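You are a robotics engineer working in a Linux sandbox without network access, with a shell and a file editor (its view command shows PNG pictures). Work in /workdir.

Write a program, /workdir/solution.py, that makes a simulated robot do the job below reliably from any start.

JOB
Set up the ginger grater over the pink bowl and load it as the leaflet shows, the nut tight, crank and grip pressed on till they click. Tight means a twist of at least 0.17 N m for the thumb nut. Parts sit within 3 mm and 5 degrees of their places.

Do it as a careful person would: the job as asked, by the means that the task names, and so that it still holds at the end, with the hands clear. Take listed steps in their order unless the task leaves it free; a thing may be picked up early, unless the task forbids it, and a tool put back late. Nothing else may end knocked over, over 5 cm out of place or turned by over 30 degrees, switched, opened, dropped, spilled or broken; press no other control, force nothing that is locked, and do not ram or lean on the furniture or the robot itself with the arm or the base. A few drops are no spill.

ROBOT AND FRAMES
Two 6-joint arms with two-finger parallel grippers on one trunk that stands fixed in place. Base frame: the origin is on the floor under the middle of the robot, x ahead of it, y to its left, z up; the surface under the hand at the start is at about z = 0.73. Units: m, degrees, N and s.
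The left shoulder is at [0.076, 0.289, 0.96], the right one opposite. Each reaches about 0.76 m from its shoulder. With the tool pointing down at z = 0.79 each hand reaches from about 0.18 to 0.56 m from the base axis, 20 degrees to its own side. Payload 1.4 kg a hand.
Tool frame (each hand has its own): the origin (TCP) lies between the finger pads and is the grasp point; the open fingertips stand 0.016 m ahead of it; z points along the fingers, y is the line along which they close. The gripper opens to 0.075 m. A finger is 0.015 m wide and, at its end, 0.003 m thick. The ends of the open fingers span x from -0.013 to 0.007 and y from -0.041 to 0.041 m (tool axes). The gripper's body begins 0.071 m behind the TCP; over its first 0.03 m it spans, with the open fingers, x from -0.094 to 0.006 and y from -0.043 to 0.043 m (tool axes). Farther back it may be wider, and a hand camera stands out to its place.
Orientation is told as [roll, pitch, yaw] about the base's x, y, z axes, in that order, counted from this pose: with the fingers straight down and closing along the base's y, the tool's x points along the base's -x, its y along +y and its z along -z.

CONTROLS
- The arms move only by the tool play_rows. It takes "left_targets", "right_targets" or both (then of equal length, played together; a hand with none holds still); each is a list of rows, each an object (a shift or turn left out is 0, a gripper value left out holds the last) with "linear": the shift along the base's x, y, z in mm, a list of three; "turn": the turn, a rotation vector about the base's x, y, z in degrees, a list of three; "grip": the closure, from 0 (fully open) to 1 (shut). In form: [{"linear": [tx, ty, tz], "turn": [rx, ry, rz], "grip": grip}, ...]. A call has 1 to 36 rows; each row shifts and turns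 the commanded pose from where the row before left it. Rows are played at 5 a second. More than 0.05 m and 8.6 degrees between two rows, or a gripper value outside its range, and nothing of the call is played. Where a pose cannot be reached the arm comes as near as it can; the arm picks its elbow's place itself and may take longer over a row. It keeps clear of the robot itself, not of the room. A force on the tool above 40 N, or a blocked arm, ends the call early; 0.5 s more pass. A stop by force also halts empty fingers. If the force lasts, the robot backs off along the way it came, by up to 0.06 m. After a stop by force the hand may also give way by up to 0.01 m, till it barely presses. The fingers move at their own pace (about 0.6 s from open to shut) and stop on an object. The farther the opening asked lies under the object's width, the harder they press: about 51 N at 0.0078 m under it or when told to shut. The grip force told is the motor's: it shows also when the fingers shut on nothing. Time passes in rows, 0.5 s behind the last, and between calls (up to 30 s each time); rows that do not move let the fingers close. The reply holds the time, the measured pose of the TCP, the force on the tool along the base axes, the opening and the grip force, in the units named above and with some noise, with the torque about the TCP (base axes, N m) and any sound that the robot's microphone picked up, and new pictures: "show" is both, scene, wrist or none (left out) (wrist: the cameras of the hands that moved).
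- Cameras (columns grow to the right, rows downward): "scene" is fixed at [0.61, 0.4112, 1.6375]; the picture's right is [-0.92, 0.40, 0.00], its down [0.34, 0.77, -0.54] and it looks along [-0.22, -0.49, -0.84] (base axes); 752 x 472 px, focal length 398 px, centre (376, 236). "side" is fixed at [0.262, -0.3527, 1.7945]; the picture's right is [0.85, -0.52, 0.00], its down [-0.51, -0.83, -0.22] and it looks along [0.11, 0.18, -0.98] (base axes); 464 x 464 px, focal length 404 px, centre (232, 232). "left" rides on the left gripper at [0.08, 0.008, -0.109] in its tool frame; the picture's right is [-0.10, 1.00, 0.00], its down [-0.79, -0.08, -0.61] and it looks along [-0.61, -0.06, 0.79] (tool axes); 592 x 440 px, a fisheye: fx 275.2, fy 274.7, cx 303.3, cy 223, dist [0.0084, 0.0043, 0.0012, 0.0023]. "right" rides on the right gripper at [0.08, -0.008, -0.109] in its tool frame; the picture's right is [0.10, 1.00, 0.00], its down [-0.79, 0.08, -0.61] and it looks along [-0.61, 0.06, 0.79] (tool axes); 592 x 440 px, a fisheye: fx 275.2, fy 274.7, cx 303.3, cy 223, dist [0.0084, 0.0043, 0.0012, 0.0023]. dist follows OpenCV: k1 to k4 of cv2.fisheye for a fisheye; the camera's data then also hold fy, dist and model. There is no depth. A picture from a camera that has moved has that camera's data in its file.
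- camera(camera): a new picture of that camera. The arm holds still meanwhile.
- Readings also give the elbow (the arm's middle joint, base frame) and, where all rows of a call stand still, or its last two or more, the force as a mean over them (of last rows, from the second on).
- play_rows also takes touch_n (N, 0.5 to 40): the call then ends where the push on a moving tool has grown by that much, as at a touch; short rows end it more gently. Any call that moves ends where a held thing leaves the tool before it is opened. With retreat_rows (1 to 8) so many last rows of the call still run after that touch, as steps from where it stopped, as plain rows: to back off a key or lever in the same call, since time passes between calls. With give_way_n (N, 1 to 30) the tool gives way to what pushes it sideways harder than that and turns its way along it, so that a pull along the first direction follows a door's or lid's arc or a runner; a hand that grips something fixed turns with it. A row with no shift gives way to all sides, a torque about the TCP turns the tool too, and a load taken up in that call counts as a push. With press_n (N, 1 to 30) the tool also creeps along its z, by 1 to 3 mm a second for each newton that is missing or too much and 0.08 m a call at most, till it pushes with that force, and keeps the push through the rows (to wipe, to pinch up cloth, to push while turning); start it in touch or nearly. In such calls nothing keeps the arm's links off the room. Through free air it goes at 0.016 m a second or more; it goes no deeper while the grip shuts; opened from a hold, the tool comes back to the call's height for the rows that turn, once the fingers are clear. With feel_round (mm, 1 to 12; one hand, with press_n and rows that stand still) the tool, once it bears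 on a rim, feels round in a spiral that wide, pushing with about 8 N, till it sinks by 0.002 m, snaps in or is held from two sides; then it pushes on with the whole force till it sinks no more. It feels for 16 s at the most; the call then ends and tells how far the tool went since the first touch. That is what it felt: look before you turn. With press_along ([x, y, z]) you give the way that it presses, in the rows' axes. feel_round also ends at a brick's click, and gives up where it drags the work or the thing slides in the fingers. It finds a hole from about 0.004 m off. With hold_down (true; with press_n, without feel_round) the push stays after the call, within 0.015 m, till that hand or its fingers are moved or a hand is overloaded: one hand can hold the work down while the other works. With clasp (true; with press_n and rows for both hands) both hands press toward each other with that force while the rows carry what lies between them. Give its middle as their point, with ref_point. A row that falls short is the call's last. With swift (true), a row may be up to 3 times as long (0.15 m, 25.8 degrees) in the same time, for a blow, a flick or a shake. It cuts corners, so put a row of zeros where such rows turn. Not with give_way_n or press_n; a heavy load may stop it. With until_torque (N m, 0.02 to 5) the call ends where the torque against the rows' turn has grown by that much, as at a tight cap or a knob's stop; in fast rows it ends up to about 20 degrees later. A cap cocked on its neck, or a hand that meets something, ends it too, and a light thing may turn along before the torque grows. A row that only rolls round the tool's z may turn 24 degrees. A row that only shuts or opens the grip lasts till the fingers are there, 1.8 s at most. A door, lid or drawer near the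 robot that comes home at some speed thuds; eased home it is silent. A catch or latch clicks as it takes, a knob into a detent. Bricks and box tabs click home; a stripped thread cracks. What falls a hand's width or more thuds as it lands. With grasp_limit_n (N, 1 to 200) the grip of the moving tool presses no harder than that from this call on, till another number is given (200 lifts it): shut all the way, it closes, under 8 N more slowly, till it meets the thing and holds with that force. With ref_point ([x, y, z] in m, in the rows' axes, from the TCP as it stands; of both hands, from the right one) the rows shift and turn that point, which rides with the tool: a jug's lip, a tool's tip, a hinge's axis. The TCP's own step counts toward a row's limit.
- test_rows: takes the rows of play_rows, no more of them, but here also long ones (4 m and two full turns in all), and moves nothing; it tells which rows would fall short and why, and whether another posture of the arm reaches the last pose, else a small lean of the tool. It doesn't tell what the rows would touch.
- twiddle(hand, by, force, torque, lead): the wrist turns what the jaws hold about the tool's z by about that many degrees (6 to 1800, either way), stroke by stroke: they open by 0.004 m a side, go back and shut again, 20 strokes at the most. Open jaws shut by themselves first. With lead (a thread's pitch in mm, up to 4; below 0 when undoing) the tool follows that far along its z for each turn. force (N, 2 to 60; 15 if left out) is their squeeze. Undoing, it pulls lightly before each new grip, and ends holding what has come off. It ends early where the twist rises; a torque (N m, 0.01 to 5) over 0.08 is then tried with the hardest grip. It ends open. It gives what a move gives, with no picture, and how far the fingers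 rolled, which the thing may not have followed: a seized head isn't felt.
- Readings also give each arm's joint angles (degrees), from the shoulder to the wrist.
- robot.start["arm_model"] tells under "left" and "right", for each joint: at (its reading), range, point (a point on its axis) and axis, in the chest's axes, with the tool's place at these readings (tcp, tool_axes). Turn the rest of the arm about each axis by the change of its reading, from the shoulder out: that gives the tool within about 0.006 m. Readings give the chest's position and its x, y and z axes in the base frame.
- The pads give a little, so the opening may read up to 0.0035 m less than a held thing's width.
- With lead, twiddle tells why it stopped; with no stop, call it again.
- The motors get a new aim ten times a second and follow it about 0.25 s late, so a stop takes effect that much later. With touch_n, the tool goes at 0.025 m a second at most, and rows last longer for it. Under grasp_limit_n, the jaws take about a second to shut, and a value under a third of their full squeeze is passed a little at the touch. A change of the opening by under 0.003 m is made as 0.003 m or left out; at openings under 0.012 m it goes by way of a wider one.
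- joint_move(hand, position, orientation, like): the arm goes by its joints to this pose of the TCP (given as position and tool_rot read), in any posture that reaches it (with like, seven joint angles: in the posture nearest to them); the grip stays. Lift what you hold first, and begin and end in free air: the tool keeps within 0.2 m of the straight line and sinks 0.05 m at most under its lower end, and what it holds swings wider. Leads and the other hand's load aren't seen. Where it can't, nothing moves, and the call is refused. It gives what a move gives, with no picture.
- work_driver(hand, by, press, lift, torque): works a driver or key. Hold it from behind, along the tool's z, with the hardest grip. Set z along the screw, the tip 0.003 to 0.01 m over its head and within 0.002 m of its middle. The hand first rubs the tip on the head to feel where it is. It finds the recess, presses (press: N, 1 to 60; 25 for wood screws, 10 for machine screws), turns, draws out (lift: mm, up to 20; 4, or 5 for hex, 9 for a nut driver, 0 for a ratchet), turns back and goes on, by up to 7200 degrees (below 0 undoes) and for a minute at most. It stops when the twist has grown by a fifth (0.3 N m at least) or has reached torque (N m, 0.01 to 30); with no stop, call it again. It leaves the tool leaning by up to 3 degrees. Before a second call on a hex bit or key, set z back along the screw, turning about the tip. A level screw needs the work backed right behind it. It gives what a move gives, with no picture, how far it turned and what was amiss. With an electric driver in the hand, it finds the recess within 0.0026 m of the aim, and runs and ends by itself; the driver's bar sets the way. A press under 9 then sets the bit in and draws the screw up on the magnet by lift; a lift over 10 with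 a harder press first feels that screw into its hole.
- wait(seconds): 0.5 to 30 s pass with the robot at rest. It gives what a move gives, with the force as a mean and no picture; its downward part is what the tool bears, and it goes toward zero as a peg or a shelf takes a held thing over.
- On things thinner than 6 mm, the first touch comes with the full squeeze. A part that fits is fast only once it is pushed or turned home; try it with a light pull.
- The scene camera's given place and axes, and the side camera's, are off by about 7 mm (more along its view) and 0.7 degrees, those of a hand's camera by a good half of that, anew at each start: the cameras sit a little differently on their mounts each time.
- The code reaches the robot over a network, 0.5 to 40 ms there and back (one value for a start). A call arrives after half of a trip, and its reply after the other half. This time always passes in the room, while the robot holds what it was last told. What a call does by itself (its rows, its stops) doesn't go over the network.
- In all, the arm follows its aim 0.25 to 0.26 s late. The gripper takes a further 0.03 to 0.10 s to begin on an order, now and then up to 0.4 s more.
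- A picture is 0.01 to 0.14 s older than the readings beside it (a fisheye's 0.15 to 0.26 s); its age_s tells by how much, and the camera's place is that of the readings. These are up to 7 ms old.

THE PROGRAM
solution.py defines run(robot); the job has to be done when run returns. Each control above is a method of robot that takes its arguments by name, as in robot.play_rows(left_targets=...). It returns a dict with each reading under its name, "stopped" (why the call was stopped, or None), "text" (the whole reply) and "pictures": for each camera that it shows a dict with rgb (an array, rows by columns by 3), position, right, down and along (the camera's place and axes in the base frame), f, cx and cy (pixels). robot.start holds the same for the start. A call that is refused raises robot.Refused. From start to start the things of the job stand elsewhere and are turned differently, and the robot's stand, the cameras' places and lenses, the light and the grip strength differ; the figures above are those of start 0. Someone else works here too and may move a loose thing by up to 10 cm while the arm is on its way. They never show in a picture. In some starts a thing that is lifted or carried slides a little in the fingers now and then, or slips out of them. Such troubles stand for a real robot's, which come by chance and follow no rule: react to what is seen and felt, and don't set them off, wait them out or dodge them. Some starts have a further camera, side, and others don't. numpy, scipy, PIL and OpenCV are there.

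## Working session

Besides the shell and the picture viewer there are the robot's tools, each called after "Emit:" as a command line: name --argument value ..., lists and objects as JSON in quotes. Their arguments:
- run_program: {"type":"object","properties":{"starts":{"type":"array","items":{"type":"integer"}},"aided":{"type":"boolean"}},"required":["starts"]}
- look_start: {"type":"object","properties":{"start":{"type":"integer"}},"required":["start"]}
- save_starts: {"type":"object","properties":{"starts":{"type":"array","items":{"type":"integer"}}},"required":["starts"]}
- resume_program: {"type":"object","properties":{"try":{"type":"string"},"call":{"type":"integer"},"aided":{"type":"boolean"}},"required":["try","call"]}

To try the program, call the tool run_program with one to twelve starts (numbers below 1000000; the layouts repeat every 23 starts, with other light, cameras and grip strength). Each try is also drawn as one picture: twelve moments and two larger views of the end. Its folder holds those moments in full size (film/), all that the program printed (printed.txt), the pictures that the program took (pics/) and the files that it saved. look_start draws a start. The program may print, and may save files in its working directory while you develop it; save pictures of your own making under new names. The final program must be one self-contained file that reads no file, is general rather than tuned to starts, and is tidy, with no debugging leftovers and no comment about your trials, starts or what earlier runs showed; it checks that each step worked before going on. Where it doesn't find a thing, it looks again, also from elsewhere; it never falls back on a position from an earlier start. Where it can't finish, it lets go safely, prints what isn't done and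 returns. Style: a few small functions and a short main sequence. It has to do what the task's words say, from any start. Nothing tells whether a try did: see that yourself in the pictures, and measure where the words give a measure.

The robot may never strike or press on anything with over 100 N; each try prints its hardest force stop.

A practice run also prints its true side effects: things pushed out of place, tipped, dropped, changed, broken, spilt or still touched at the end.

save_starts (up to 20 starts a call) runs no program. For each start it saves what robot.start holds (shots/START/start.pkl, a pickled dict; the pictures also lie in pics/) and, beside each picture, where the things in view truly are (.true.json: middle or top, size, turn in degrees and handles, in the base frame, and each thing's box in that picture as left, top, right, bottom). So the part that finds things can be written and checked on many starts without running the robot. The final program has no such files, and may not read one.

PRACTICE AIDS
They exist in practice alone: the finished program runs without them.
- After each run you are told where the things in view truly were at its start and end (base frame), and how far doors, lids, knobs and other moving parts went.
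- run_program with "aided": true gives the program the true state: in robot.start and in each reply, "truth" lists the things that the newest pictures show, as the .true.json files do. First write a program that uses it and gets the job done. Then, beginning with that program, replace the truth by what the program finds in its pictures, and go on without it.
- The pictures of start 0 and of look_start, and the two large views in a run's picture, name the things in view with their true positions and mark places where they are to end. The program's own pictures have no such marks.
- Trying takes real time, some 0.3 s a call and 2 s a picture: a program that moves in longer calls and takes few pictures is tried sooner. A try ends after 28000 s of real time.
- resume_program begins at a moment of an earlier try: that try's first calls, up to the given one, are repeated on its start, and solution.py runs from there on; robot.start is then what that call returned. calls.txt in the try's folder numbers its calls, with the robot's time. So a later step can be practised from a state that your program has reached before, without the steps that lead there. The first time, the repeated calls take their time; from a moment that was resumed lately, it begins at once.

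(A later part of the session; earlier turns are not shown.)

View /workdir/v/a.png

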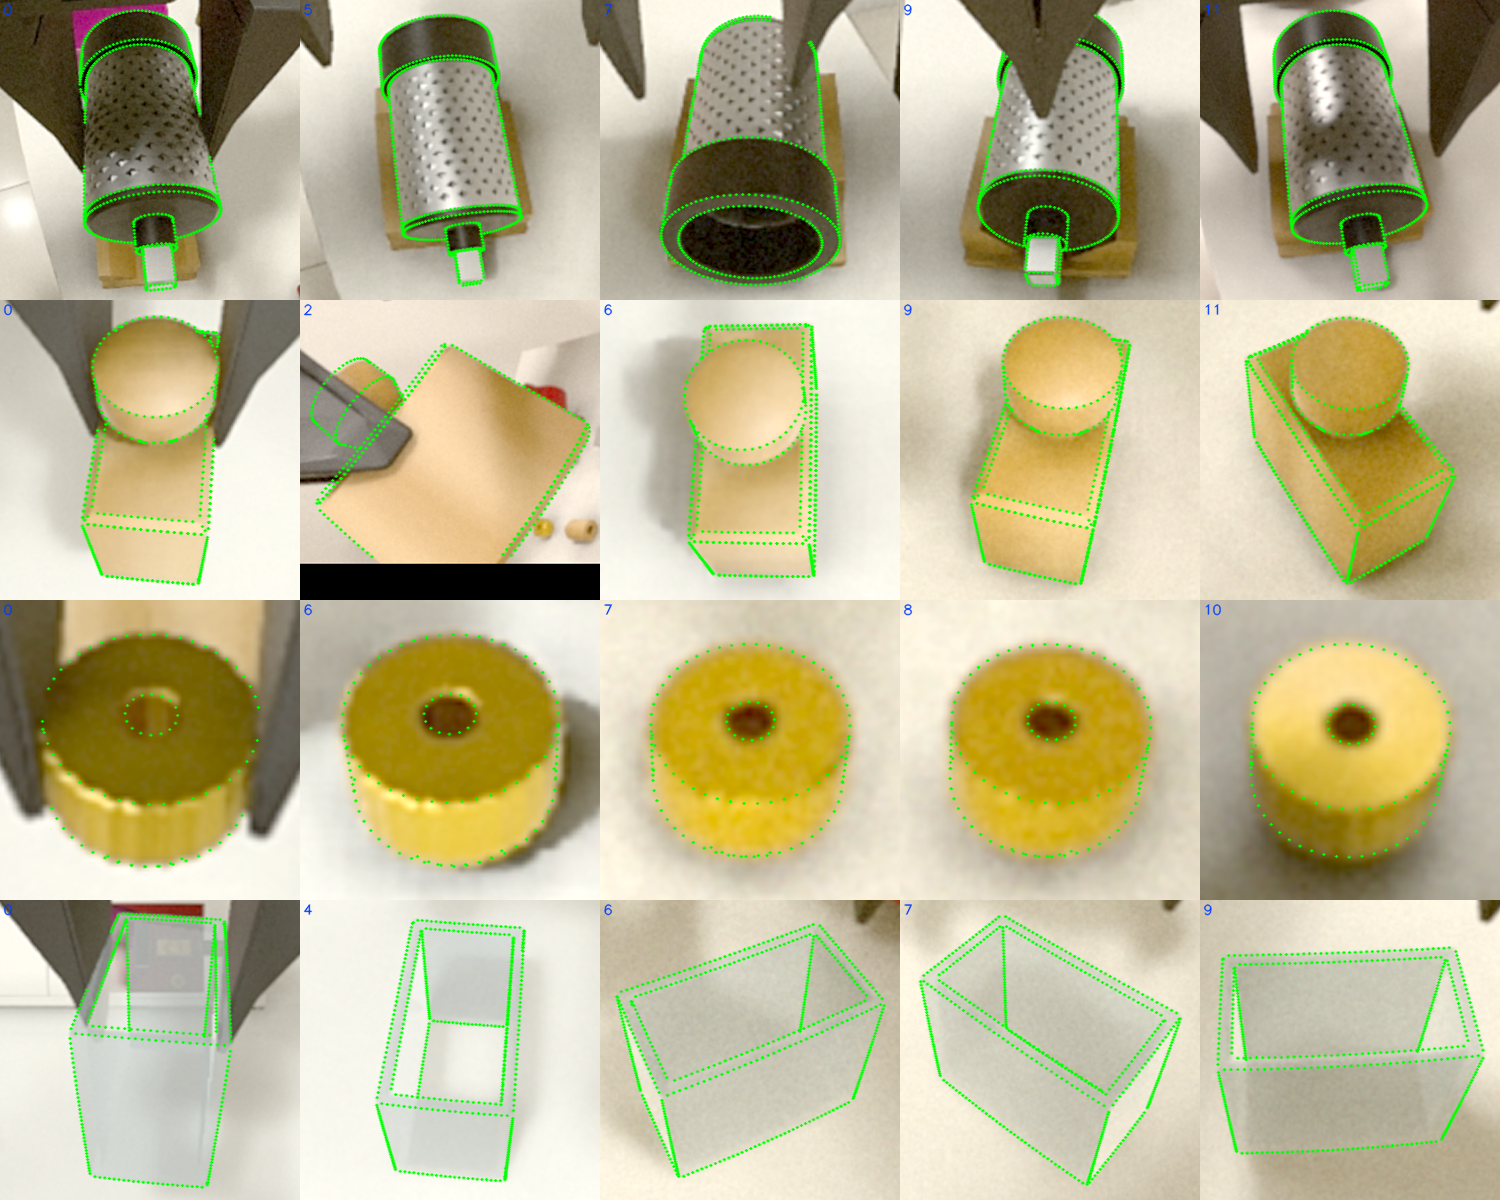

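View /workdir/v/b.png

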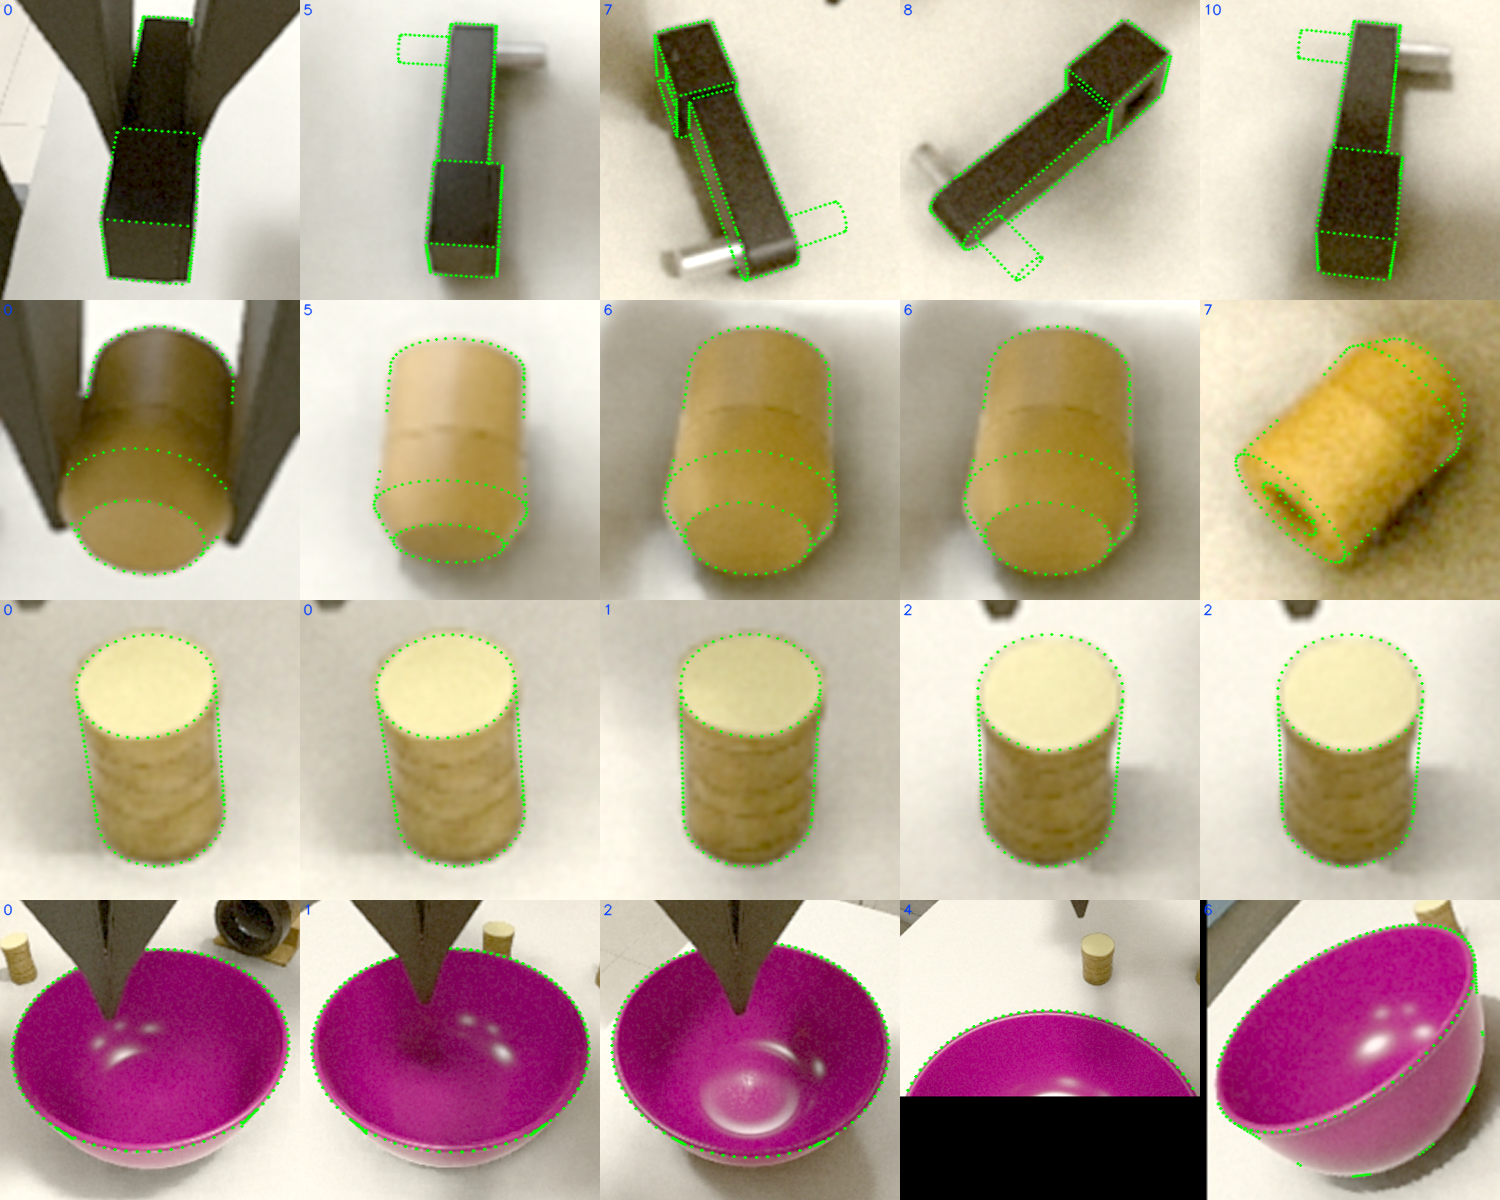

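```bash
cd /workdir/dev && python - <<'EOF'
s=open('d_more2.py').read()
s=s.replace("hh=17,a0=2,a1=15.5,aw=9,L=55","hh=18,a0=.3,a1=14,aw=9,L=55")
a=s.index("def bowl"); b=s.index("mid=lambda")
s=s[:a]+'''def bowl(top=60,R=63.5,rc=14,zc=48,rt=47):
    return Shape([lathe([(0,28),(10,39),(22,49),(38,55),(top,R)],creases=(4,))],marks=[ring(shift(z=zc),rc,rt)[56:]]) if 0 else bw(top,R,rc,zc,rt)
def bw(top,R,rc,zc,rt):
    S=Shape([lathe([(0,28),(10,39),(22,49),(38,55),(top,R)])]); m=ring(shift(z=zc),25,rt); m[:,:2]*=rc/25; m[:,9]=3
    S.lines=np.vstack([ring(shift(z=top),R),m[m[:,8]==SIDE]]); return S
SIDE=1
'''+s[b:]
open('d_more2.py','w').write(s)
EOF
export OMP_NUM_THREADS=1 OPENBLAS_NUM_THREADS=1; python d_more2.py a.png crank bowl; python - <<'EOF'
from layouts import *
for i in range(0,12):
    print(i,[(t['name'][-5:],t['yaw'],t['tilt'],t['centre'][2]) for t in truth(i) if t['name'] in('grater crank','crank grip','grating drum','drum cradle')])
EOF
```

```text
crank [0.71 0.46 0.35 0.38 0.56 0.89 0.88 0.89 0.83 0.7  0.87]
crank [0.7  0.44 0.32 0.22 0.6  0.91 0.91 0.82 0.88 0.69 0.84]
hh=17.89, a0=0.24, a1=13.73, aw=9.25, L=54.69, pr=2.71, top=29.69, so=5.43, ch=6.18
sd [0.1354 0.105  0.1368 0.1597 0.5412 0.0931 0.3479 0.7054 0.357 ]
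scores [0.6988 0.6139 0.9051 0.8989 0.8288 0.8575 0.6687 0.833 ]
bowl [0.68 0.77 0.68 0.69 0.91 0.   0.78 0.76]
rc=9.63, zc=48.05, rt=49.76
sd [0.5214 0.1577 0.4412]
scores [0.8395 0.8029 0.7882 0.6506 0.8821 0.79   0.7755]
0 [(' drum', 98.0, 91, 0.764), ('crank', 63.0, 90, 0.74), (' grip', 21.0, 89, 0.742), ('radle', -82.0, 0, 0.742)]
1 [(' drum', 106.0, 91, 0.764), ('crank', 17.0, 90, 0.74), (' grip', 41.0, 89, 0.742), ('radle', -74.0, 0, 0.742)]
2 [(' drum', 106.0, 91, 0.764), ('crank', -87.0, 90, 0.74), (' grip', 38.0, 89, 0.742), ('radle', -74.0, 0, 0.742)]
3 [(' drum', 77.0, 91, 0.764), ('crank', 137.0, 90, 0.74), (' grip', 151.0, 89, 0.742), ('radle', -103.0, 0, 0.742)]
4 [(' drum', 74.0, 91, 0.764), ('crank', -134.0, 90, 0.74), (' grip', 104.0, 89, 0.742), ('radle', -106.0, 0, 0.742)]
5 [(' drum', 72.0, 91, 0.764), ('crank', 180.0, 90, 0.74), (' grip', -39.0, 89, 0.742), ('radle', -108.0, 0, 0.742)]
6 [(' drum', 76.0, 91, 0.764), ('crank', 91.0, 90, 0.74), (' grip', 105.0, 89, 0.742), ('radle', -104.0, 0, 0.742)]
7 [(' drum', 114.0, 91, 0.764), ('crank', 21.0, 90, 0.74), (' grip', -84.0, 89, 0.742), ('radle', -66.0, 0, 0.742)]
8 [(' drum', 94.0, 91, 0.764), ('crank', 88.0, 90, 0.74), (' grip', -151.0, 89, 0.742)]
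9 [(' drum', 95.0, 91, 0.764), ('crank', 92.0, 90, 0.74), (' grip', -34.0, 89, 0.742), ('radle', -85.0, 0, 0.742)]
10 [(' drum', 85.0, 91, 0.764), ('crank', -92.0, 90, 0.74), (' grip', 80.0, 89, 0.742), ('radle', -95.0, 0, 0.742)]
11 [(' drum', 78.0, 91, 0.764), ('crank', -155.0, 90, 0.74), (' grip', -84.0, 89, 0.742), ('radle', -102.0, 0, 0.742)]
```

View /workdir/v/a.png

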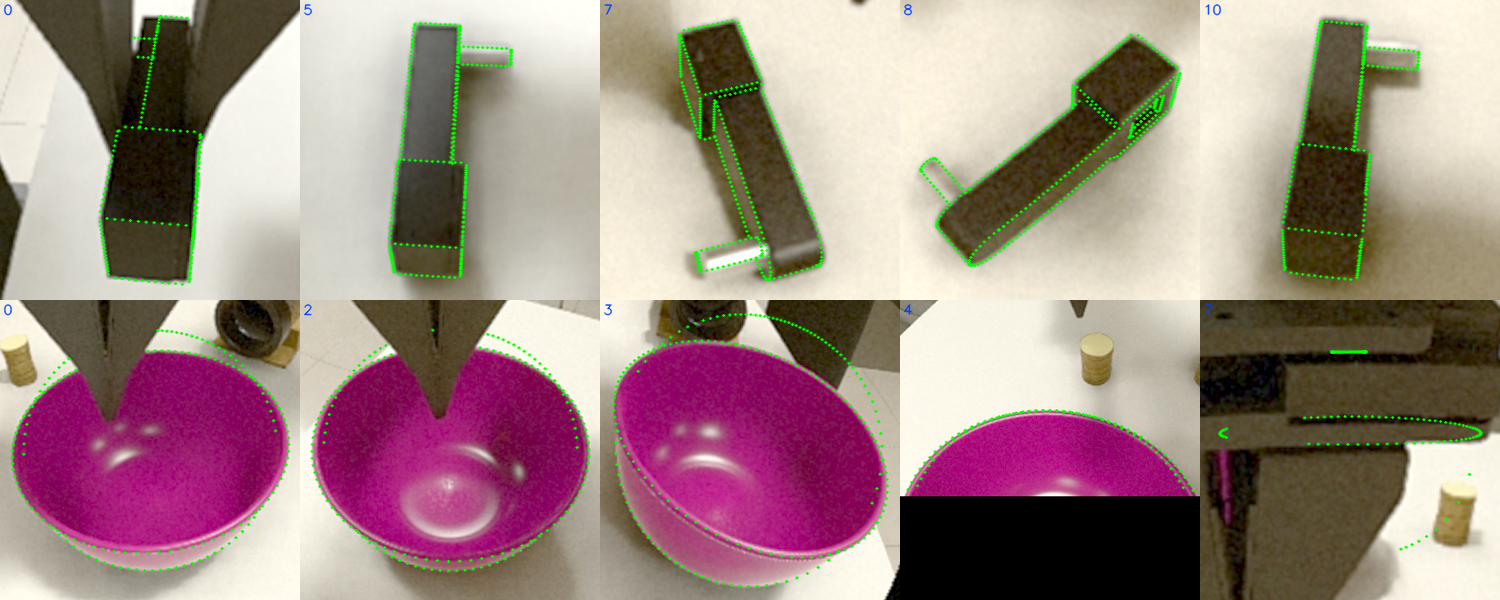

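```bash
cd /workdir && mkdir -p old && cp -r src old/src1 && cp -r dev old/dev1 && cat > src/10_geometry.py <<'EOF'
"""Assembles the ginger grater. Lengths are in mm, angles in degrees, poses are 4 x 4 matrices."""
import itertools
import math

import cv2
import numpy as np
from scipy.spatial import ConvexHull

TABLE = 730.0
EYE = np.eye(4)


class Setback(Exception):
    """A step did not work out."""


# ---------------------------------------------------------------- poses

def shift(x=0.0, y=0.0, z=0.0):
    pose = np.zeros(np.broadcast(x, y, z).shape + (4, 4)) + EYE
    pose[..., 0, 3], pose[..., 1, 3], pose[..., 2, 3] = x, y, z
    return pose


def turn(axis, angle):
    i, j = {"x": (1, 2), "y": (2, 0), "z": (0, 1)}[axis]
    pose = np.zeros(np.shape(angle) + (4, 4)) + EYE
    pose[..., i, i] = pose[..., j, j] = np.cos(np.radians(angle))
    pose[..., j, i] = np.sin(np.radians(angle))
    pose[..., i, j] = -pose[..., j, i]
    return pose


inv = np.linalg.inv


def at(pose, points):
    origin = pose[:3, 3] if pose.ndim == 2 else pose[..., None, :3, 3]
    return np.asarray(points, float) @ pose[..., :3, :3].swapaxes(-1, -2) + origin


def from_step(step):
    """The pose for a step: a shift and a rotation vector, six numbers in all."""
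    pose = shift(*step[:3])
    pose[:3, :3] = cv2.Rodrigues(np.radians(np.asarray(step[3:], float)))[0]
    return pose


def to_step(pose):
    return np.r_[pose[:3, 3], np.degrees(cv2.Rodrigues(pose[:3, :3])[0].ravel())]


def carry(pose):
    """The matrix that turns a small step in the pose's own axes into the same step in the outer axes."""
    matrix = np.kron(np.eye(2), pose[:3, :3])
    matrix[:3, 3:] = np.radians(np.cross(pose[:3, 3], pose[:3, :3].T).T)
    return matrix


def on_table(x, y, yaw=0.0):
    return shift(x, y, TABLE) @ turn("z", yaw)


def yaw_of(pose):
    return np.degrees(np.arctan2(pose[..., 1, 0], pose[..., 0, 0]))


def wrap(angle, period=360):
    return (angle + period / 2) % period - period / 2


def norm(vectors):
    return np.sqrt((np.asarray(vectors) ** 2).sum(-1))


def unit(vectors):
    return np.asarray(vectors) / (norm(vectors)[..., None] + 1e-12)


def spread(*deviations):
    """A covariance from six standard deviations, or from one for shifts and one for turns."""
    return np.diag(np.square(np.repeat(deviations, 6 // len(deviations)).astype(float)))


EOF
python - <<'EOF'
s=open('src/20_shapes.py').read()
s=s.replace('''    def holds(self, points):
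        return (points @ self.planes[:, :3].T + self.planes[:, 3]).max(-1) < 0
''','''    def gap(self, points):
        return (self.planes[:, :3] @ points.T.astype(np.float32) + self.planes[:, 3:]).max(0)
''')
a=s.index('class Shape'); b=s.index('    def hides')
s=s[:a]+'''class Shape:
    """Convex pieces less convex cuts, with the lines that a picture can show of them."""

    def __init__(self, solids, cuts=(), marks=()):
        self.solids, self.cuts = solids, cuts
        self.corners = np.vstack([s.corners for s in solids])
        self.middle, self.half = (self.corners.max(0) + self.corners.min(0)) / 2, np.ptp(self.corners, axis=0) / 2
        lines = np.vstack([s.lines for s in solids] + [c.lines[c.lines[:, 6] == 0] for c in cuts])
        across = 0.9 * unit(np.cross(lines[:, 3:6], (0.31, 0.57, 0.76)))
        around = [math.cos(a) * across + math.sin(a) * np.cross(lines[:, 3:6], across) for a in np.arange(24) * np.pi / 12]
        filled = np.mean([self.gap(lines[:, :3] + step) < 0 for step in around], axis=0)
        self.lines = np.vstack([lines[(lines[:, 6] > 0) | (abs(abs(filled - 0.5) - 0.25) < 0.18)], *marks])

    def gap(self, points):
        """About how far the points lie outside."""
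        return np.max([np.min([s.gap(points) for s in self.solids], 0)] + [-c.gap(points) for c in self.cuts], 0)

'''+s[b:]
s=s.replace('''        return (point + radius[:, None] * out)[seen], (way + taper[:, None] * out)[seen], length[seen]
''','''        point = point + radius[:, None] * out
        seen &= (abs(point - self.middle) < self.half + 1).all(1)
        return point[seen], (way + taper[:, None] * out)[seen], length[seen]
''')
open('src/20_shapes.py','w').write(s)
EOF
cd dev; python - <<'EOF'
import pickle,numpy as np
s=pickle.load(open('../shots/3/start.pkl','rb'))
print({k:(v if k not in('pictures','arm_model','text') else '') for k,v in s.items()})
print(s['arm_model']['right'])
EOF
```

```text
{'stopped': None, 'text': '', 't': 0.0, 'left_position': [0.2733, 0.013, 0.9776], 'left_tool_rot': [-0.1, -0.3, -0.1], 'left_contact_force': [0.0, 0.2, 0.3], 'left_torque': [0.03, -0.01, 0.02], 'left_width': 0.0751, 'left_finger_force': 0.0, 'left_joint angles': [48.2, 25.3, 0.0, 74.1, 80.4, 90.1, 48.1], 'left_elbow': [0.1491, 0.201, 1.199], 'right_position': [0.3286, -0.3321, 0.9493], 'right_tool_rot': [-0.2, -0.3, 0.3], 'right_contact_force': [0.9, -0.4, -0.1], 'right_torque': [0.03, -0.01, -0.01], 'right_width': 0.0751, 'right_finger_force': 0.1, 'right_joint angles': [-5.7, 9.3, 0.0, 101.5, 68.9, 90.2, -6.0], 'right_elbow': [0.1221, -0.3061, 1.221], 'chest position': [0.0001, -0.0, 0.96], 'chest axes': [[1.0, -0.0004, 0.0], [0.0004, 1.0, 0.0], [0.0, 0.0, 1.0]], 'pictures': '', 'arm_model': ''}
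{'at': [-5.69, 9.28, 0.0, 101.47, 68.93, 90.18, -6.01], 'range': [[-148.0, 173.0], [-88.0, 118.0], [0.0, 0.0], [2.0, 175.0], [-88.0, 88.0], [2.0, 178.0], [-118.0, 118.0]], 'point': [[0.06, -0.3, -0.0409], [0.0799, -0.302, 0.0], [0.0799, -0.302, 0.0], [0.1223, -0.3062, 0.2605], [0.3714, -0.331, 0.2299], [0.4111, -0.335, 0.1561], [0.372, -0.3312, 0.1206]], 'axis': [[0.0, 0.0, 1.0], [0.0992, 0.9951, 0.0], [0.0, 0.0, 0.0], [0.0992, 0.9951, 0.0], [0.0992, 0.9951, 0.0], [-0.9951, 0.0992, -0.0057], [0.0054, -0.0037, -1.0]], 'slides': [False, False, False, False, False, False, False], 'tcp': [0.3287, -0.3319, -0.0107], 'tool_axes': [[-1.0, -0.0055, -0.0054], [-0.0054, 1.0, -0.0037], [0.0054, -0.0037, -1.0]]}
```

```bash
cd /workdir && cat > src/15_kinematics.py <<'EOF'
# ---------------------------------------------------------------- the arms' geometry

SHOULDER = {"left": np.array([60.0, 300, 960]), "right": np.array([60.0, -300, 960])}
LOWEST, HIGHEST = np.array([-110, -60, 24, -86, -84, -116]), np.array([110, 114, 165, 86, 84, 116])
STIFFNESS = np.radians([86, 86, 86, 10.8, 10.8, 10.8]) * 1000


def links(side, joints):
    """The frames of the six links and of the tool."""
    a = np.moveaxis(joints, -1, 0)
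    steps = [shift(*SHOULDER[side]) @ turn("z", a[0]), shift(20) @ turn("y", a[1]), shift(z=264) @ turn("y", a[2] - 90),
             shift(245, 0, 60) @ turn("y", a[3]), shift(74) @ turn("z", a[4]), turn("x", a[5]),
             turn("y", 90) @ shift(44, 0, 166.3)]
    return list(itertools.accumulate(steps, np.matmul))


def joints_for(side, tool):
    """The joint angles for tool poses, whatever their limits; the elbow comes out straight where the arm is too short."""
    wrist = tool[..., :3, 3] - tool[..., :3, :3] @ (44, 0, 166.3) - SHOULDER[side]
    heading = np.arctan2(wrist[..., 1], wrist[..., 0])
    ahead = np.cos(heading) * tool[..., 0, 2] + np.sin(heading) * tool[..., 1, 2]
    aside = np.cos(heading)[..., None] * tool[..., 1, :3] - np.sin(heading)[..., None] * tool[..., 0, :3]
    pitch = np.arctan2(-tool[..., 2, 2], ahead)
    out, up = norm(wrist[..., :2]) - 20 - 74 * np.cos(pitch), wrist[..., 2] + 74 * np.sin(pitch)
    upper, fore = 264, math.hypot(245, 60)
    bend = np.arccos(np.clip((out ** 2 + up ** 2 - upper ** 2 - fore ** 2) / (2 * upper * fore), -1, 1))
    lean = np.arctan2(out, up) - np.arctan2(fore * np.sin(bend), upper + fore * np.cos(bend))
    elbow = bend + math.atan2(60, 245)
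    return np.degrees(np.stack([heading, lean, elbow, pitch - lean - elbow + np.pi / 2,
                                np.arcsin(np.clip(aside[..., 2], -1, 1)), np.arctan2(aside[..., 0], aside[..., 1])], -1))


def slack(joints):
    """How far the joints are from their nearest limit."""
    return np.minimum(joints - LOWEST, HIGHEST - joints).min(-1)


def joint_slopes(side, joints):
    """The tool's step, in its own axes, for a degree of each joint."""
    *frames, tool = links(side, joints)
    return np.array([carry(inv(tool) @ frame)[:, axis] for frame, axis in zip(frames, (5, 4, 4, 4, 5, 3))]).T


EOF
cat src/10*.py src/15*.py > solution.py && cat >> solution.py <<'EOF'
import pickle
def rd(r,h):
    a,b,c=r[h+'_tool_rot']; return joints_for(h,shift(*np.array(r[h+'_position'])*1000)@turn('z',c)@turn('y',b)@turn('x',a)@turn('y',180))
def run(robot):
    H=list(SHOULDER); aim={h:rd(robot.start,h) for h in H}; log=[]
    def go(goal,tag,still=1):
        n=int(max(abs(goal[h]-aim[h]).max() for h in H)//2.5+1); kw={}
        for h in H:
            P=links(h,np.linspace(aim[h],goal[h],n+1))[-1]
            kw[h+'_targets']=[dict(linear=list((b-a)[:3,3]),turn=list(to_step(b@inv(a))[3:])) for a,b in zip(P,P[1:])]+[{}]*still; aim[h]=goal[h]
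        r=robot.play_rows(**kw); log.append((tag,r['t'],{h:(aim[h],rd(r,h),r[h+'_contact_force'],r[h+'_torque']) for h in H}))
    go({h:np.array([0,20,85,60,0,0.]) for h in H},'home')
    for d in [2,1,0,0]+[-.15]*8+[-1,0,0]+[.15]*8+[1,-3,3]:
        go({h:aim[h]+d*np.array([1,1,-1,1,1,1]) for h in H},d)
    for k in range(2):
      for a in (1.2,-2,1.4,-1,.6,-.2):
        go({h:aim[h]+a*np.array([1,1,-1,1,1,1]) for h in H},'w',0)
    pickle.dump(log,open('log.pkl','wb'))
EOF
```

```text
(no output)
```

Emit:
run_program --starts '[0,1,3,4]' --aided true

```text
start 0: the program ran to its end; ended at 38 s after 39 calls; force stops 0; side effects: none; picture: runs/012_start0/film.png
truly, at the start (base frame, m): grater base middle [0.462, -0.01, 0.745], turned 8.0 degrees; catch bowl middle [0.605, 0.185, 0.76], turned 108.0 degrees; grater column middle [0.667, -0.059, 0.765], turned -173.0 degrees; drum housing middle [0.602, -0.198, 0.778], turned -95.0 degrees; grating drum middle [0.365, 0.166, 0.764], turned 98.0 degrees; feed hopper middle [0.52, -0.355, 0.758], turned 180.0 degrees; ginger chunk middle [0.449, 0.218, 0.748], turned 70.0 degrees; ginger chunk middle [0.487, 0.151, 0.748], turned -65.0 degrees; pusher middle [0.552, -0.424, 0.764], turned 57.0 degrees; thumb nut middle [0.477, -0.558, 0.739], turned -2.0 degrees; grater crank middle [0.435, -0.243, 0.74], turned 63.0 degrees; crank grip middle [0.386, -0.411, 0.742], turned 21.0 degrees; drum cradle middle [0.363, 0.175, 0.742], turned -82.0 degrees
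truly, at the end (base frame, m): grater base middle [0.462, -0.01, 0.745], turned 8.0 degrees; catch bowl middle [0.605, 0.185, 0.76], turned 108.0 degrees; grater column middle [0.667, -0.059, 0.765], turned -173.0 degrees; drum housing middle [0.602, -0.198, 0.778], turned -95.0 degrees; grating drum middle [0.365, 0.166, 0.764], turned 98.0 degrees; feed hopper middle [0.52, -0.355, 0.758], turned 180.0 degrees; ginger chunk middle [0.449, 0.218, 0.748], turned 70.0 degrees; ginger chunk middle [0.487, 0.151, 0.748], turned -65.0 degrees; pusher middle [0.552, -0.424, 0.764], turned 57.0 degrees; thumb nut middle [0.477, -0.558, 0.739], turned -2.0 degrees; grater crank middle [0.435, -0.243, 0.74], turned 63.0 degrees; crank grip middle [0.386, -0.411, 0.742], turned 21.0 degrees; drum cradle middle [0.363, 0.175, 0.742], turned -82.0 degrees; leaflet middle [0.834, -0.11, 0.863], turned -95.0 degrees

start 1: the program ran to its end; ended at 36 s after 39 calls; force stops 0; side effects: none; picture: runs/012_start1/film.png
truly, at the start (base frame, m): grater base middle [0.328, 0.068, 0.745], turned -91.0 degrees; catch bowl middle [0.542, 0.296, 0.76], turned -111.0 degrees; grater column middle [0.499, 0.0, 0.765], turned 173.0 degrees; drum housing middle [0.602, 0.147, 0.778], turned -72.0 degrees; grating drum middle [0.388, 0.37, 0.764], turned 106.0 degrees; feed hopper middle [0.587, 0.056, 0.758], turned 167.0 degrees; ginger chunk middle [0.372, 0.26, 0.748], turned 57.0 degrees; ginger chunk middle [0.338, 0.213, 0.748], turned -18.0 degrees; pusher middle [0.375, -0.201, 0.764], turned 138.0 degrees; thumb nut middle [0.479, -0.201, 0.739], turned 25.0 degrees; grater crank middle [0.426, -0.129, 0.74], turned 17.0 degrees; crank grip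 middle [0.427, -0.364, 0.742], turned 41.0 degrees; drum cradle middle [0.386, 0.379, 0.742], turned -74.0 degrees
truly, at the end (base frame, m): grater base middle [0.328, 0.068, 0.745], turned -91.0 degrees; catch bowl middle [0.542, 0.296, 0.76], turned -111.0 degrees; grater column middle [0.499, 0.0, 0.765], turned 173.0 degrees; drum housing middle [0.602, 0.147, 0.778], turned -72.0 degrees; grating drum middle [0.388, 0.37, 0.764], turned 106.0 degrees; feed hopper middle [0.587, 0.056, 0.758], turned 167.0 degrees; ginger chunk middle [0.372, 0.26, 0.748], turned 57.0 degrees; ginger chunk middle [0.338, 0.213, 0.748], turned -18.0 degrees; pusher middle [0.375, -0.201, 0.764], turned 138.0 degrees; thumb nut middle [0.479, -0.201, 0.739], turned 25.0 degrees; grater crank middle [0.426, -0.129, 0.74], turned 17.0 degrees; crank grip middle [0.427, -0.364, 0.742], turned 41.0 degrees; drum cradle middle [0.386, 0.379, 0.742], turned -74.0 degrees; tape measure middle [0.79, -0.45, 0.763], turned -78.0 degrees

start 3: the program ran to its end; ended at 38 s after 39 calls; force stops 0; side effects: none; picture: runs/012_start3/film.png
truly, at the start (base frame, m): grater base middle [0.529, -0.121, 0.745], turned 172.0 degrees; catch bowl middle [0.545, 0.14, 0.76], turned 159.0 degrees; grater column middle [0.351, -0.222, 0.765], turned -10.0 degrees; drum housing middle [0.627, -0.306, 0.778], turned -30.0 degrees; grating drum middle [0.386, 0.14, 0.764], turned 77.0 degrees; feed hopper middle [0.5, -0.605, 0.758], turned -133.0 degrees; ginger chunk middle [0.359, 0.024, 0.748], turned -36.0 degrees; ginger chunk middle [0.405, 0.314, 0.748], turned 85.0 degrees; pusher middle [0.37, -0.46, 0.764], turned 171.0 degrees; thumb nut middle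 [0.66, -0.492, 0.739], turned 46.0 degrees; grater crank middle [0.492, -0.318, 0.74], turned 137.0 degrees; crank grip middle [0.553, -0.474, 0.742], turned 151.0 degrees; drum cradle middle [0.389, 0.15, 0.742], turned -103.0 degrees
truly, at the end (base frame, m): grater base middle [0.529, -0.121, 0.745], turned 172.0 degrees; catch bowl middle [0.545, 0.14, 0.76], turned 159.0 degrees; grater column middle [0.351, -0.222, 0.765], turned -10.0 degrees; drum housing middle [0.627, -0.306, 0.778], turned -30.0 degrees; grating drum middle [0.386, 0.14, 0.764], turned 77.0 degrees; feed hopper middle [0.5, -0.605, 0.758], turned -133.0 degrees; ginger chunk middle [0.359, 0.024, 0.748], turned -36.0 degrees; ginger chunk middle [0.405, 0.314, 0.748], turned 85.0 degrees; pusher middle [0.37, -0.46, 0.764], turned 171.0 degrees; thumb nut middle [0.66, -0.492, 0.739], turned 46.0 degrees; grater crank middle [0.492, -0.318, 0.74], turned 137.0 degrees; crank grip middle [0.553, -0.474, 0.742], turned 151.0 degrees; drum cradle middle [0.389, 0.15, 0.742], turned -103.0 degrees

start 4: the program ran to its end; ended at 37 s after 39 calls; force stops 0; side effects: none; picture: runs/012_start4/film.png
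truly, at the start (base frame, m): grater base middle [0.313, -0.03, 0.745], turned -119.0 degrees; catch bowl middle [0.525, 0.181, 0.76], turned 91.0 degrees; grater column middle [0.273, -0.187, 0.765], turned -87.0 degrees; drum housing middle [0.522, 0.016, 0.778], turned 54.0 degrees; grating drum middle [0.253, 0.185, 0.764], turned 74.0 degrees; feed hopper middle [0.323, -0.243, 0.758], turned -174.0 degrees; ginger chunk middle [0.393, 0.32, 0.748], turned -78.0 degrees; ginger chunk middle [0.438, 0.276, 0.748], turned -18.0 degrees; pusher middle [0.31, -0.551, 0.764], turned 28.0 degrees; thumb nut middle [0.457, -0.171, 0.739], turned 135.0 degrees; grater crank middle [0.338, -0.396, 0.74], turned -134.0 degrees; crank grip middle [0.243, -0.423, 0.742], turned 104.0 degrees; drum cradle middle [0.256, 0.194, 0.742], turned -106.0 degrees; leaflet middle [0.717, -0.062, 0.863], turned -90.0 degrees
truly, at the end (base frame, m): grater base middle [0.313, -0.03, 0.745], turned -119.0 degrees; catch bowl middle [0.525, 0.181, 0.76], turned 91.0 degrees; grater column middle [0.273, -0.187, 0.765], turned -87.0 degrees; drum housing middle [0.522, 0.016, 0.778], turned 54.0 degrees; grating drum middle [0.253, 0.185, 0.764], turned 74.0 degrees; feed hopper middle [0.323, -0.243, 0.758], turned -174.0 degrees; ginger chunk middle [0.393, 0.32, 0.748], turned -78.0 degrees; ginger chunk middle [0.438, 0.276, 0.748], turned -18.0 degrees; pusher middle [0.31, -0.551, 0.764], turned 28.0 degrees; thumb nut middle [0.457, -0.171, 0.739], turned 135.0 degrees; grater crank middle [0.338, -0.396, 0.74], turned -134.0 degrees; crank grip middle [0.243, -0.423, 0.742], turned 104.0 degrees; drum cradle middle [0.256, 0.194, 0.742], turned -106.0 degrees; leaflet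 middle [0.717, -0.062, 0.863], turned -90.0 degrees
```

```bash
cd /workdir && python - <<'EOF'
import pickle,glob,numpy as np
np.set_printoptions(precision=2,suppress=True,linewidth=190)
for k,f in enumerate(sorted(glob.glob('runs/012*/log.pkl'))):
    L=pickle.load(open(f,'rb'))
    if k==0:
        for tag,t,d in L[:33]: print(tag,t,d['left'][0]-d['left'][1],d['left'][2],d['left'][3][2])
    for h in('left','right'):
        e=np.array([d[h][0]-d[h][1] for _,_,d in L]); print(f[5:15],h,'half',(e[24]-e[13])/2,'big',(e[26]-e[25])/2,'mid',(e[24]+e[13])/2)
EOF
```

```text
home 3.6 [ 0.04 -0.36  0.41 -0.55 -0.16  0.24] [-1.3, -1.0, -0.3] 0.02
2 4.5 [ 0.15  0.09 -0.01 -0.12  0.19  0.29] [-3.3, 0.2, -1.8] -0.05
1 5.5 [ 0.19  0.28 -0.22  0.21  0.04  0.05] [-0.1, -0.1, -0.1] 0.02
0 6.5 [ 0.19  0.28 -0.22  0.21  0.04  0.05] [-0.3, -0.2, 0.4] 0.02
0 7.4 [ 0.19  0.28 -0.22  0.21  0.04  0.05] [0.2, -0.4, 0.8] 0.01
-0.15 8.3 [ 0.17  0.15 -0.16  0.13 -0.12 -0.07] [-1.0, 0.2, 0.3] -0.04
-0.15 9.3 [ 0.05 -0.   -0.01 -0.03 -0.18 -0.19] [-0.3, 1.1, 0.0] -0.02
-0.15 10.3 [ 0.06  0.06 -0.14 -0.03 -0.28 -0.08] [-4.2, 0.0, -2.9] -0.08
-0.15 11.3 [ 0.1  -0.1   0.04 -0.2  -0.49  0.05] [-0.3, 0.2, -0.2] -0.04
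-0.15 12.2 [ 0.17 -0.19 -0.08  0.04 -0.58  0.12] [1.5, -0.7, 0.2] 0.0
-0.15 13.2 [ 0.03 -0.39  0.33 -0.35 -0.25  0.07] [-0.3, 0.7, -0.1] 0.01
-0.15 14.1 [-0.03 -0.4   0.28 -0.24 -0.39 -0.09] [0.6, -0.2, 0.2] 0.0
-0.15 15.1 [-0.05 -0.57  0.44 -0.39 -0.47 -0.1 ] [0.8, 0.3, -0.6] -0.03
-1 16.1 [-0.1  -0.43  0.29 -0.34 -0.34 -0.27] [2.1, 1.1, 0.5] 0.0
0 17.0 [-0.13 -0.43  0.27 -0.32 -0.33 -0.29] [1.8, 0.1, 1.0] -0.02
0 17.9 [-0.13 -0.43  0.27 -0.32 -0.33 -0.29] [0.9, -0.5, 1.4] 0.0
0.15 18.9 [-0.07 -0.12 -0.25  0.05 -0.19 -0.14] [1.2, -0.3, -0.3] 0.01
0.15 19.9 [-0.05 -0.03 -0.38  0.23 -0.   -0.12] [0.3, 0.1, 0.7] 0.03
0.15 20.8 [-0.04  0.02  0.17 -0.12  0.06  0.  ] [-0.4, 0.3, -1.3] 0.03
0.15 21.8 [ 0.09 -0.01  0.17 -0.23  0.13  0.02] [-1.1, -0.6, 0.3] -0.04
0.15 22.8 [-0.03  0.09  0.07 -0.07  0.24 -0.09] [-0.4, 0.7, 0.5] -0.04
0.15 23.8 [ 0.16  0.24 -0.2   0.12 -0.09  0.  ] [-1.3, -0.4, -1.1] 0.0
0.15 24.7 [ 0.05  0.36 -0.21  0.17  0.11 -0.09] [-0.8, 0.9, -0.4] 0.05
0.15 25.7 [-0.04  0.16  0.02  0.    0.23 -0.28] [-1.2, 1.0, -0.9] 0.02
1 26.6 [ 0.13  0.16  0.06  0.05 -0.07  0.09] [0.3, 0.2, 0.3] 0.03
-3 27.8 [-0.02 -0.52  0.33 -0.2  -0.3  -0.02] [-0.1, -0.2, -0.6] -0.03
3 28.9 [ 0.11  0.3  -0.4   0.17 -0.1   0.16] [0.5, -0.1, 0.1] -0.03
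w 29.7 [-0.04  0.32 -0.42  0.25  0.03 -0.18] [-1.4, 0.7, -0.6] -0.04
w 30.4 [ 0.   -0.17 -0.24  0.01 -0.33  0.05] [-1.4, 0.5, -0.6] 0.0
w 31.4 [ 0.24  0.41 -0.23 -0.03 -0.19  0.1 ] [-3.8, -0.1, -1.1] -0.02
w 32.1 [-0.1  -0.24  0.09 -0.31 -0.25 -0.04] [2.6, 0.1, 0.1] 0.05
w 32.9 [ 0.22  0.24 -0.29 -0.06 -0.08  0.18] [-1.8, 0.3, -1.0] 0.02
w 33.8 [ 0.23  0.1  -0.16 -0.05 -0.19  0.09] [-3.5, 0.2, -1.9] 0.02
012_start0 left half [ 0.11  0.29 -0.12  0.2   0.13  0.18] big [ 0.06  0.41 -0.36  0.19  0.1   0.09] mid [ 0.02 -0.13  0.17 -0.14 -0.21 -0.09]
012_start0 right half [ 0.02  0.23 -0.14  0.09  0.33 -0.06] big [ 0.21  0.11  0.16 -0.08  0.06  0.23] mid [-0.13 -0.08  0.1  -0.22 -0.17 -0.08]
012_start1 left half [ 0.13  0.5  -0.62  0.39  0.11  0.29] big [0.09 0.08 0.01 0.09 0.1  0.11] mid [-0.05  0.28 -0.3   0.21 -0.   -0.05]
012_start1 right half [ 0.11  0.1  -0.    0.07  0.21  0.03] big [ 0.1   0.37 -0.25  0.25  0.2   0.32] mid [-0.03 -0.16  0.31 -0.36  0.01  0.01]
012_start3 left half [ 0.05  0.25 -0.12  0.04  0.18  0.17] big [ 0.15  0.33 -0.17  0.16  0.07  0.23] mid [-0.1  -0.11  0.09 -0.19  0.05 -0.15]
012_start3 right half [ 0.05  0.19  0.01  0.03  0.19 -0.08] big [ 0.15  0.38 -0.32  0.27  0.04  0.33] mid [-0.08  0.01  0.02  0.02 -0.01 -0.08]
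012_start4 left half [ 0.14  0.28 -0.19  0.17  0.15  0.3 ] big [ 0.09  0.39 -0.29  0.14  0.21  0.02] mid [-0.03 -0.31  0.42 -0.32 -0.07 -0.03]
012_start4 right half [ 0.19  0.25 -0.25  0.18  0.05  0.06] big [-0.03  0.03  0.13 -0.08  0.26 -0.  ] mid [-0.07 -0.28  0.56 -0.38  0.01 -0.17]
```

```bash
cd /workdir && python - <<'EOF'
import pickle,glob,numpy as np
from solution import *
np.set_printoptions(precision=2,suppress=True,linewidth=190)
for k,f in enumerate(sorted(glob.glob('runs/012*/log.pkl'))[:2]):
    L=pickle.load(open(f,'rb'))
    for tag,t,d in L[1:27]:
        o=[]
        for h in ('left','right'):
            A,B=links(h,d[h][0])[-1],links(h,d[h][1])[-1]; o+=[(A-B)[:3,3].round(1),to_step(A@inv(B))[3:].round(1)]
        if k==0 or abs(tag)>.9: print(tag,*o)
EOF
tail -3 runs/012_start0/calls.txt | cut -c1-400
```

```text
2 [ 0.5  1.8 -0.5] [ 0.3 -0.  -0.1] [ 1.   0.9 -1.4] [ 0.1  0.2 -0.1]
1 [-0.1  1.4 -0.8] [0.  0.3 0.1] [ 0.7  1.  -1.2] [0.2 0.2 0.1]
0 [-0.1  1.4 -0.8] [0.  0.3 0.1] [ 0.7  1.  -1.3] [0.2 0.2 0.1]
0 [-0.1  1.4 -0.8] [0.  0.3 0.1] [ 0.7  1.  -1.3] [0.2 0.2 0.1]
-0.15 [ 0.1  0.7 -0.2] [-0.1  0.1  0.2] [ 0.2  0.5 -1.6] [0.1 0.1 0.2]
-0.15 [ 0.2 -0.3  0. ] [-0.2 -0.1  0.2] [-0.1 -0.6 -1.2] [-0.1 -0.1  0.2]
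-0.15 [ 0.8 -0.4  0.2] [-0.3 -0.1  0.1] [-0.1 -1.7 -1.2] [-0.3 -0.2  0.2]
-0.15 [ 0.7 -0.7  0.4] [-0.5 -0.3 -0.1] [-0.4 -1.9  0. ] [-0.3 -0.2  0.3]
-0.15 [ 0.2 -0.4  1.5] [-0.5 -0.3 -0.1] [-0.2 -1.3  0.4] [-0.4 -0.3  0.2]
-0.15 [ 0.1 -0.5  1. ] [-0.2 -0.4 -0.1] [-0.6 -1.   0.7] [-0.1 -0.2  0.1]
-0.15 [-0.1 -1.4  1.2] [-0.4 -0.4 -0. ] [-0.6 -1.3  0.9] [-0.2 -0.4  0. ]
-0.15 [-0.1 -1.8  1.6] [-0.5 -0.5 -0.1] [-0.2 -2.1  1.3] [-0.3 -0.3 -0. ]
-1 [ 0.2 -1.8  1.4] [-0.4 -0.5  0.1] [ 0.3 -2.4  0.9] [-0.5 -0.4 -0.2]
0 [ 0.2 -2.   1.5] [-0.4 -0.5  0.1] [ 0.3 -2.2  0.9] [-0.5 -0.4 -0.2]
0 [ 0.2 -2.   1.5] [-0.4 -0.5  0.1] [ 0.3 -2.2  0.9] [-0.5 -0.4 -0.2]
0.15 [ 0.9 -1.1  1.9] [-0.2 -0.3  0. ] [ 0.2 -1.9  0.8] [-0.3 -0.2 -0.3]
0.15 [ 0.7 -0.4  1.9] [-0.  -0.2  0.1] [ 0.3 -1.   0.8] [-0.1 -0.1 -0.3]
0.15 [-0.3 -0.1 -0.9] [ 0.1  0.1 -0. ] [ 0.2 -0.4 -0.5] [-0.  -0.  -0.2]
0.15 [ 0.2  1.  -0.7] [ 0.1 -0.1  0.1] [-0.9 -0.9 -0.4] [-0.1 -0.2 -0.3]
0.15 [-0.   0.4 -0.9] [0.2 0.1 0.1] [-0.3  0.4  0.6] [ 0.1 -0.1  0.1]
0.15 [ 0.3  0.8 -0.6] [-0.1  0.2  0.1] [ 0.4 -0.5 -0.2] [ 0.  -0.1 -0.1]
0.15 [ 0.1  0.6 -1.3] [0.1 0.3 0.2] [-0.2  0.3 -0.7] [ 0.2  0.1 -0.1]
0.15 [-0.1  0.2 -1.1] [0.2 0.2 0.3] [-0.  -0.4 -0.5] [ 0.3 -0.1 -0.1]
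1 [-0.6  0.7 -1.3] [-0.1  0.3  0. ] [ 0.7 -0.3 -0.7] [ 0.1 -0.   0.1]
-3 [-0.5 -1.   1.8] [-0.3 -0.4 -0.1] [-0.6 -2.6  0.8] [-0.2 -0.3  0. ]
3 [ 0.9  0.6 -0.1] [-0.1  0.1 -0.1] [-1.4  0.8 -1.9] [0.  0.1 0. ]
2 [ 1.4  0.6 -0.7] [ 0.1  0.1 -0.3] [-0.6 -0.6 -0.3] [ 0.1 -0.  -0. ]
1 [-0.2  1.5 -1.5] [ 0.2  0.2 -0.1] [-0.5  0.3 -1.9] [0.3 0.3 0.2]
-1 [-0.6 -1.8 -0.1] [-0.2 -0.1  0.1] [ 0.5 -1.5  0.3] [-0.2 -0.4 -0.2]
1 [ 1.3  1.1 -0.8] [ 0.1  0.5 -0.1] [-0.2  1.2 -1. ] [ 0.2 -0.   0.1]
-3 [1.6 0.1 0.9] [-0.1 -0.1  0.2] [-0.4 -2.6  1.1] [-0.5 -0.5  0.1]
3 [ 0.5  2.  -0.3] [0.1 0.3 0.2] [-0.5  0.3 -1.4] [ 0.   0.3 -0.3]
37 36.9 s play_rows
38 37.7 s play_rows
39 38.4 s play_rows
```

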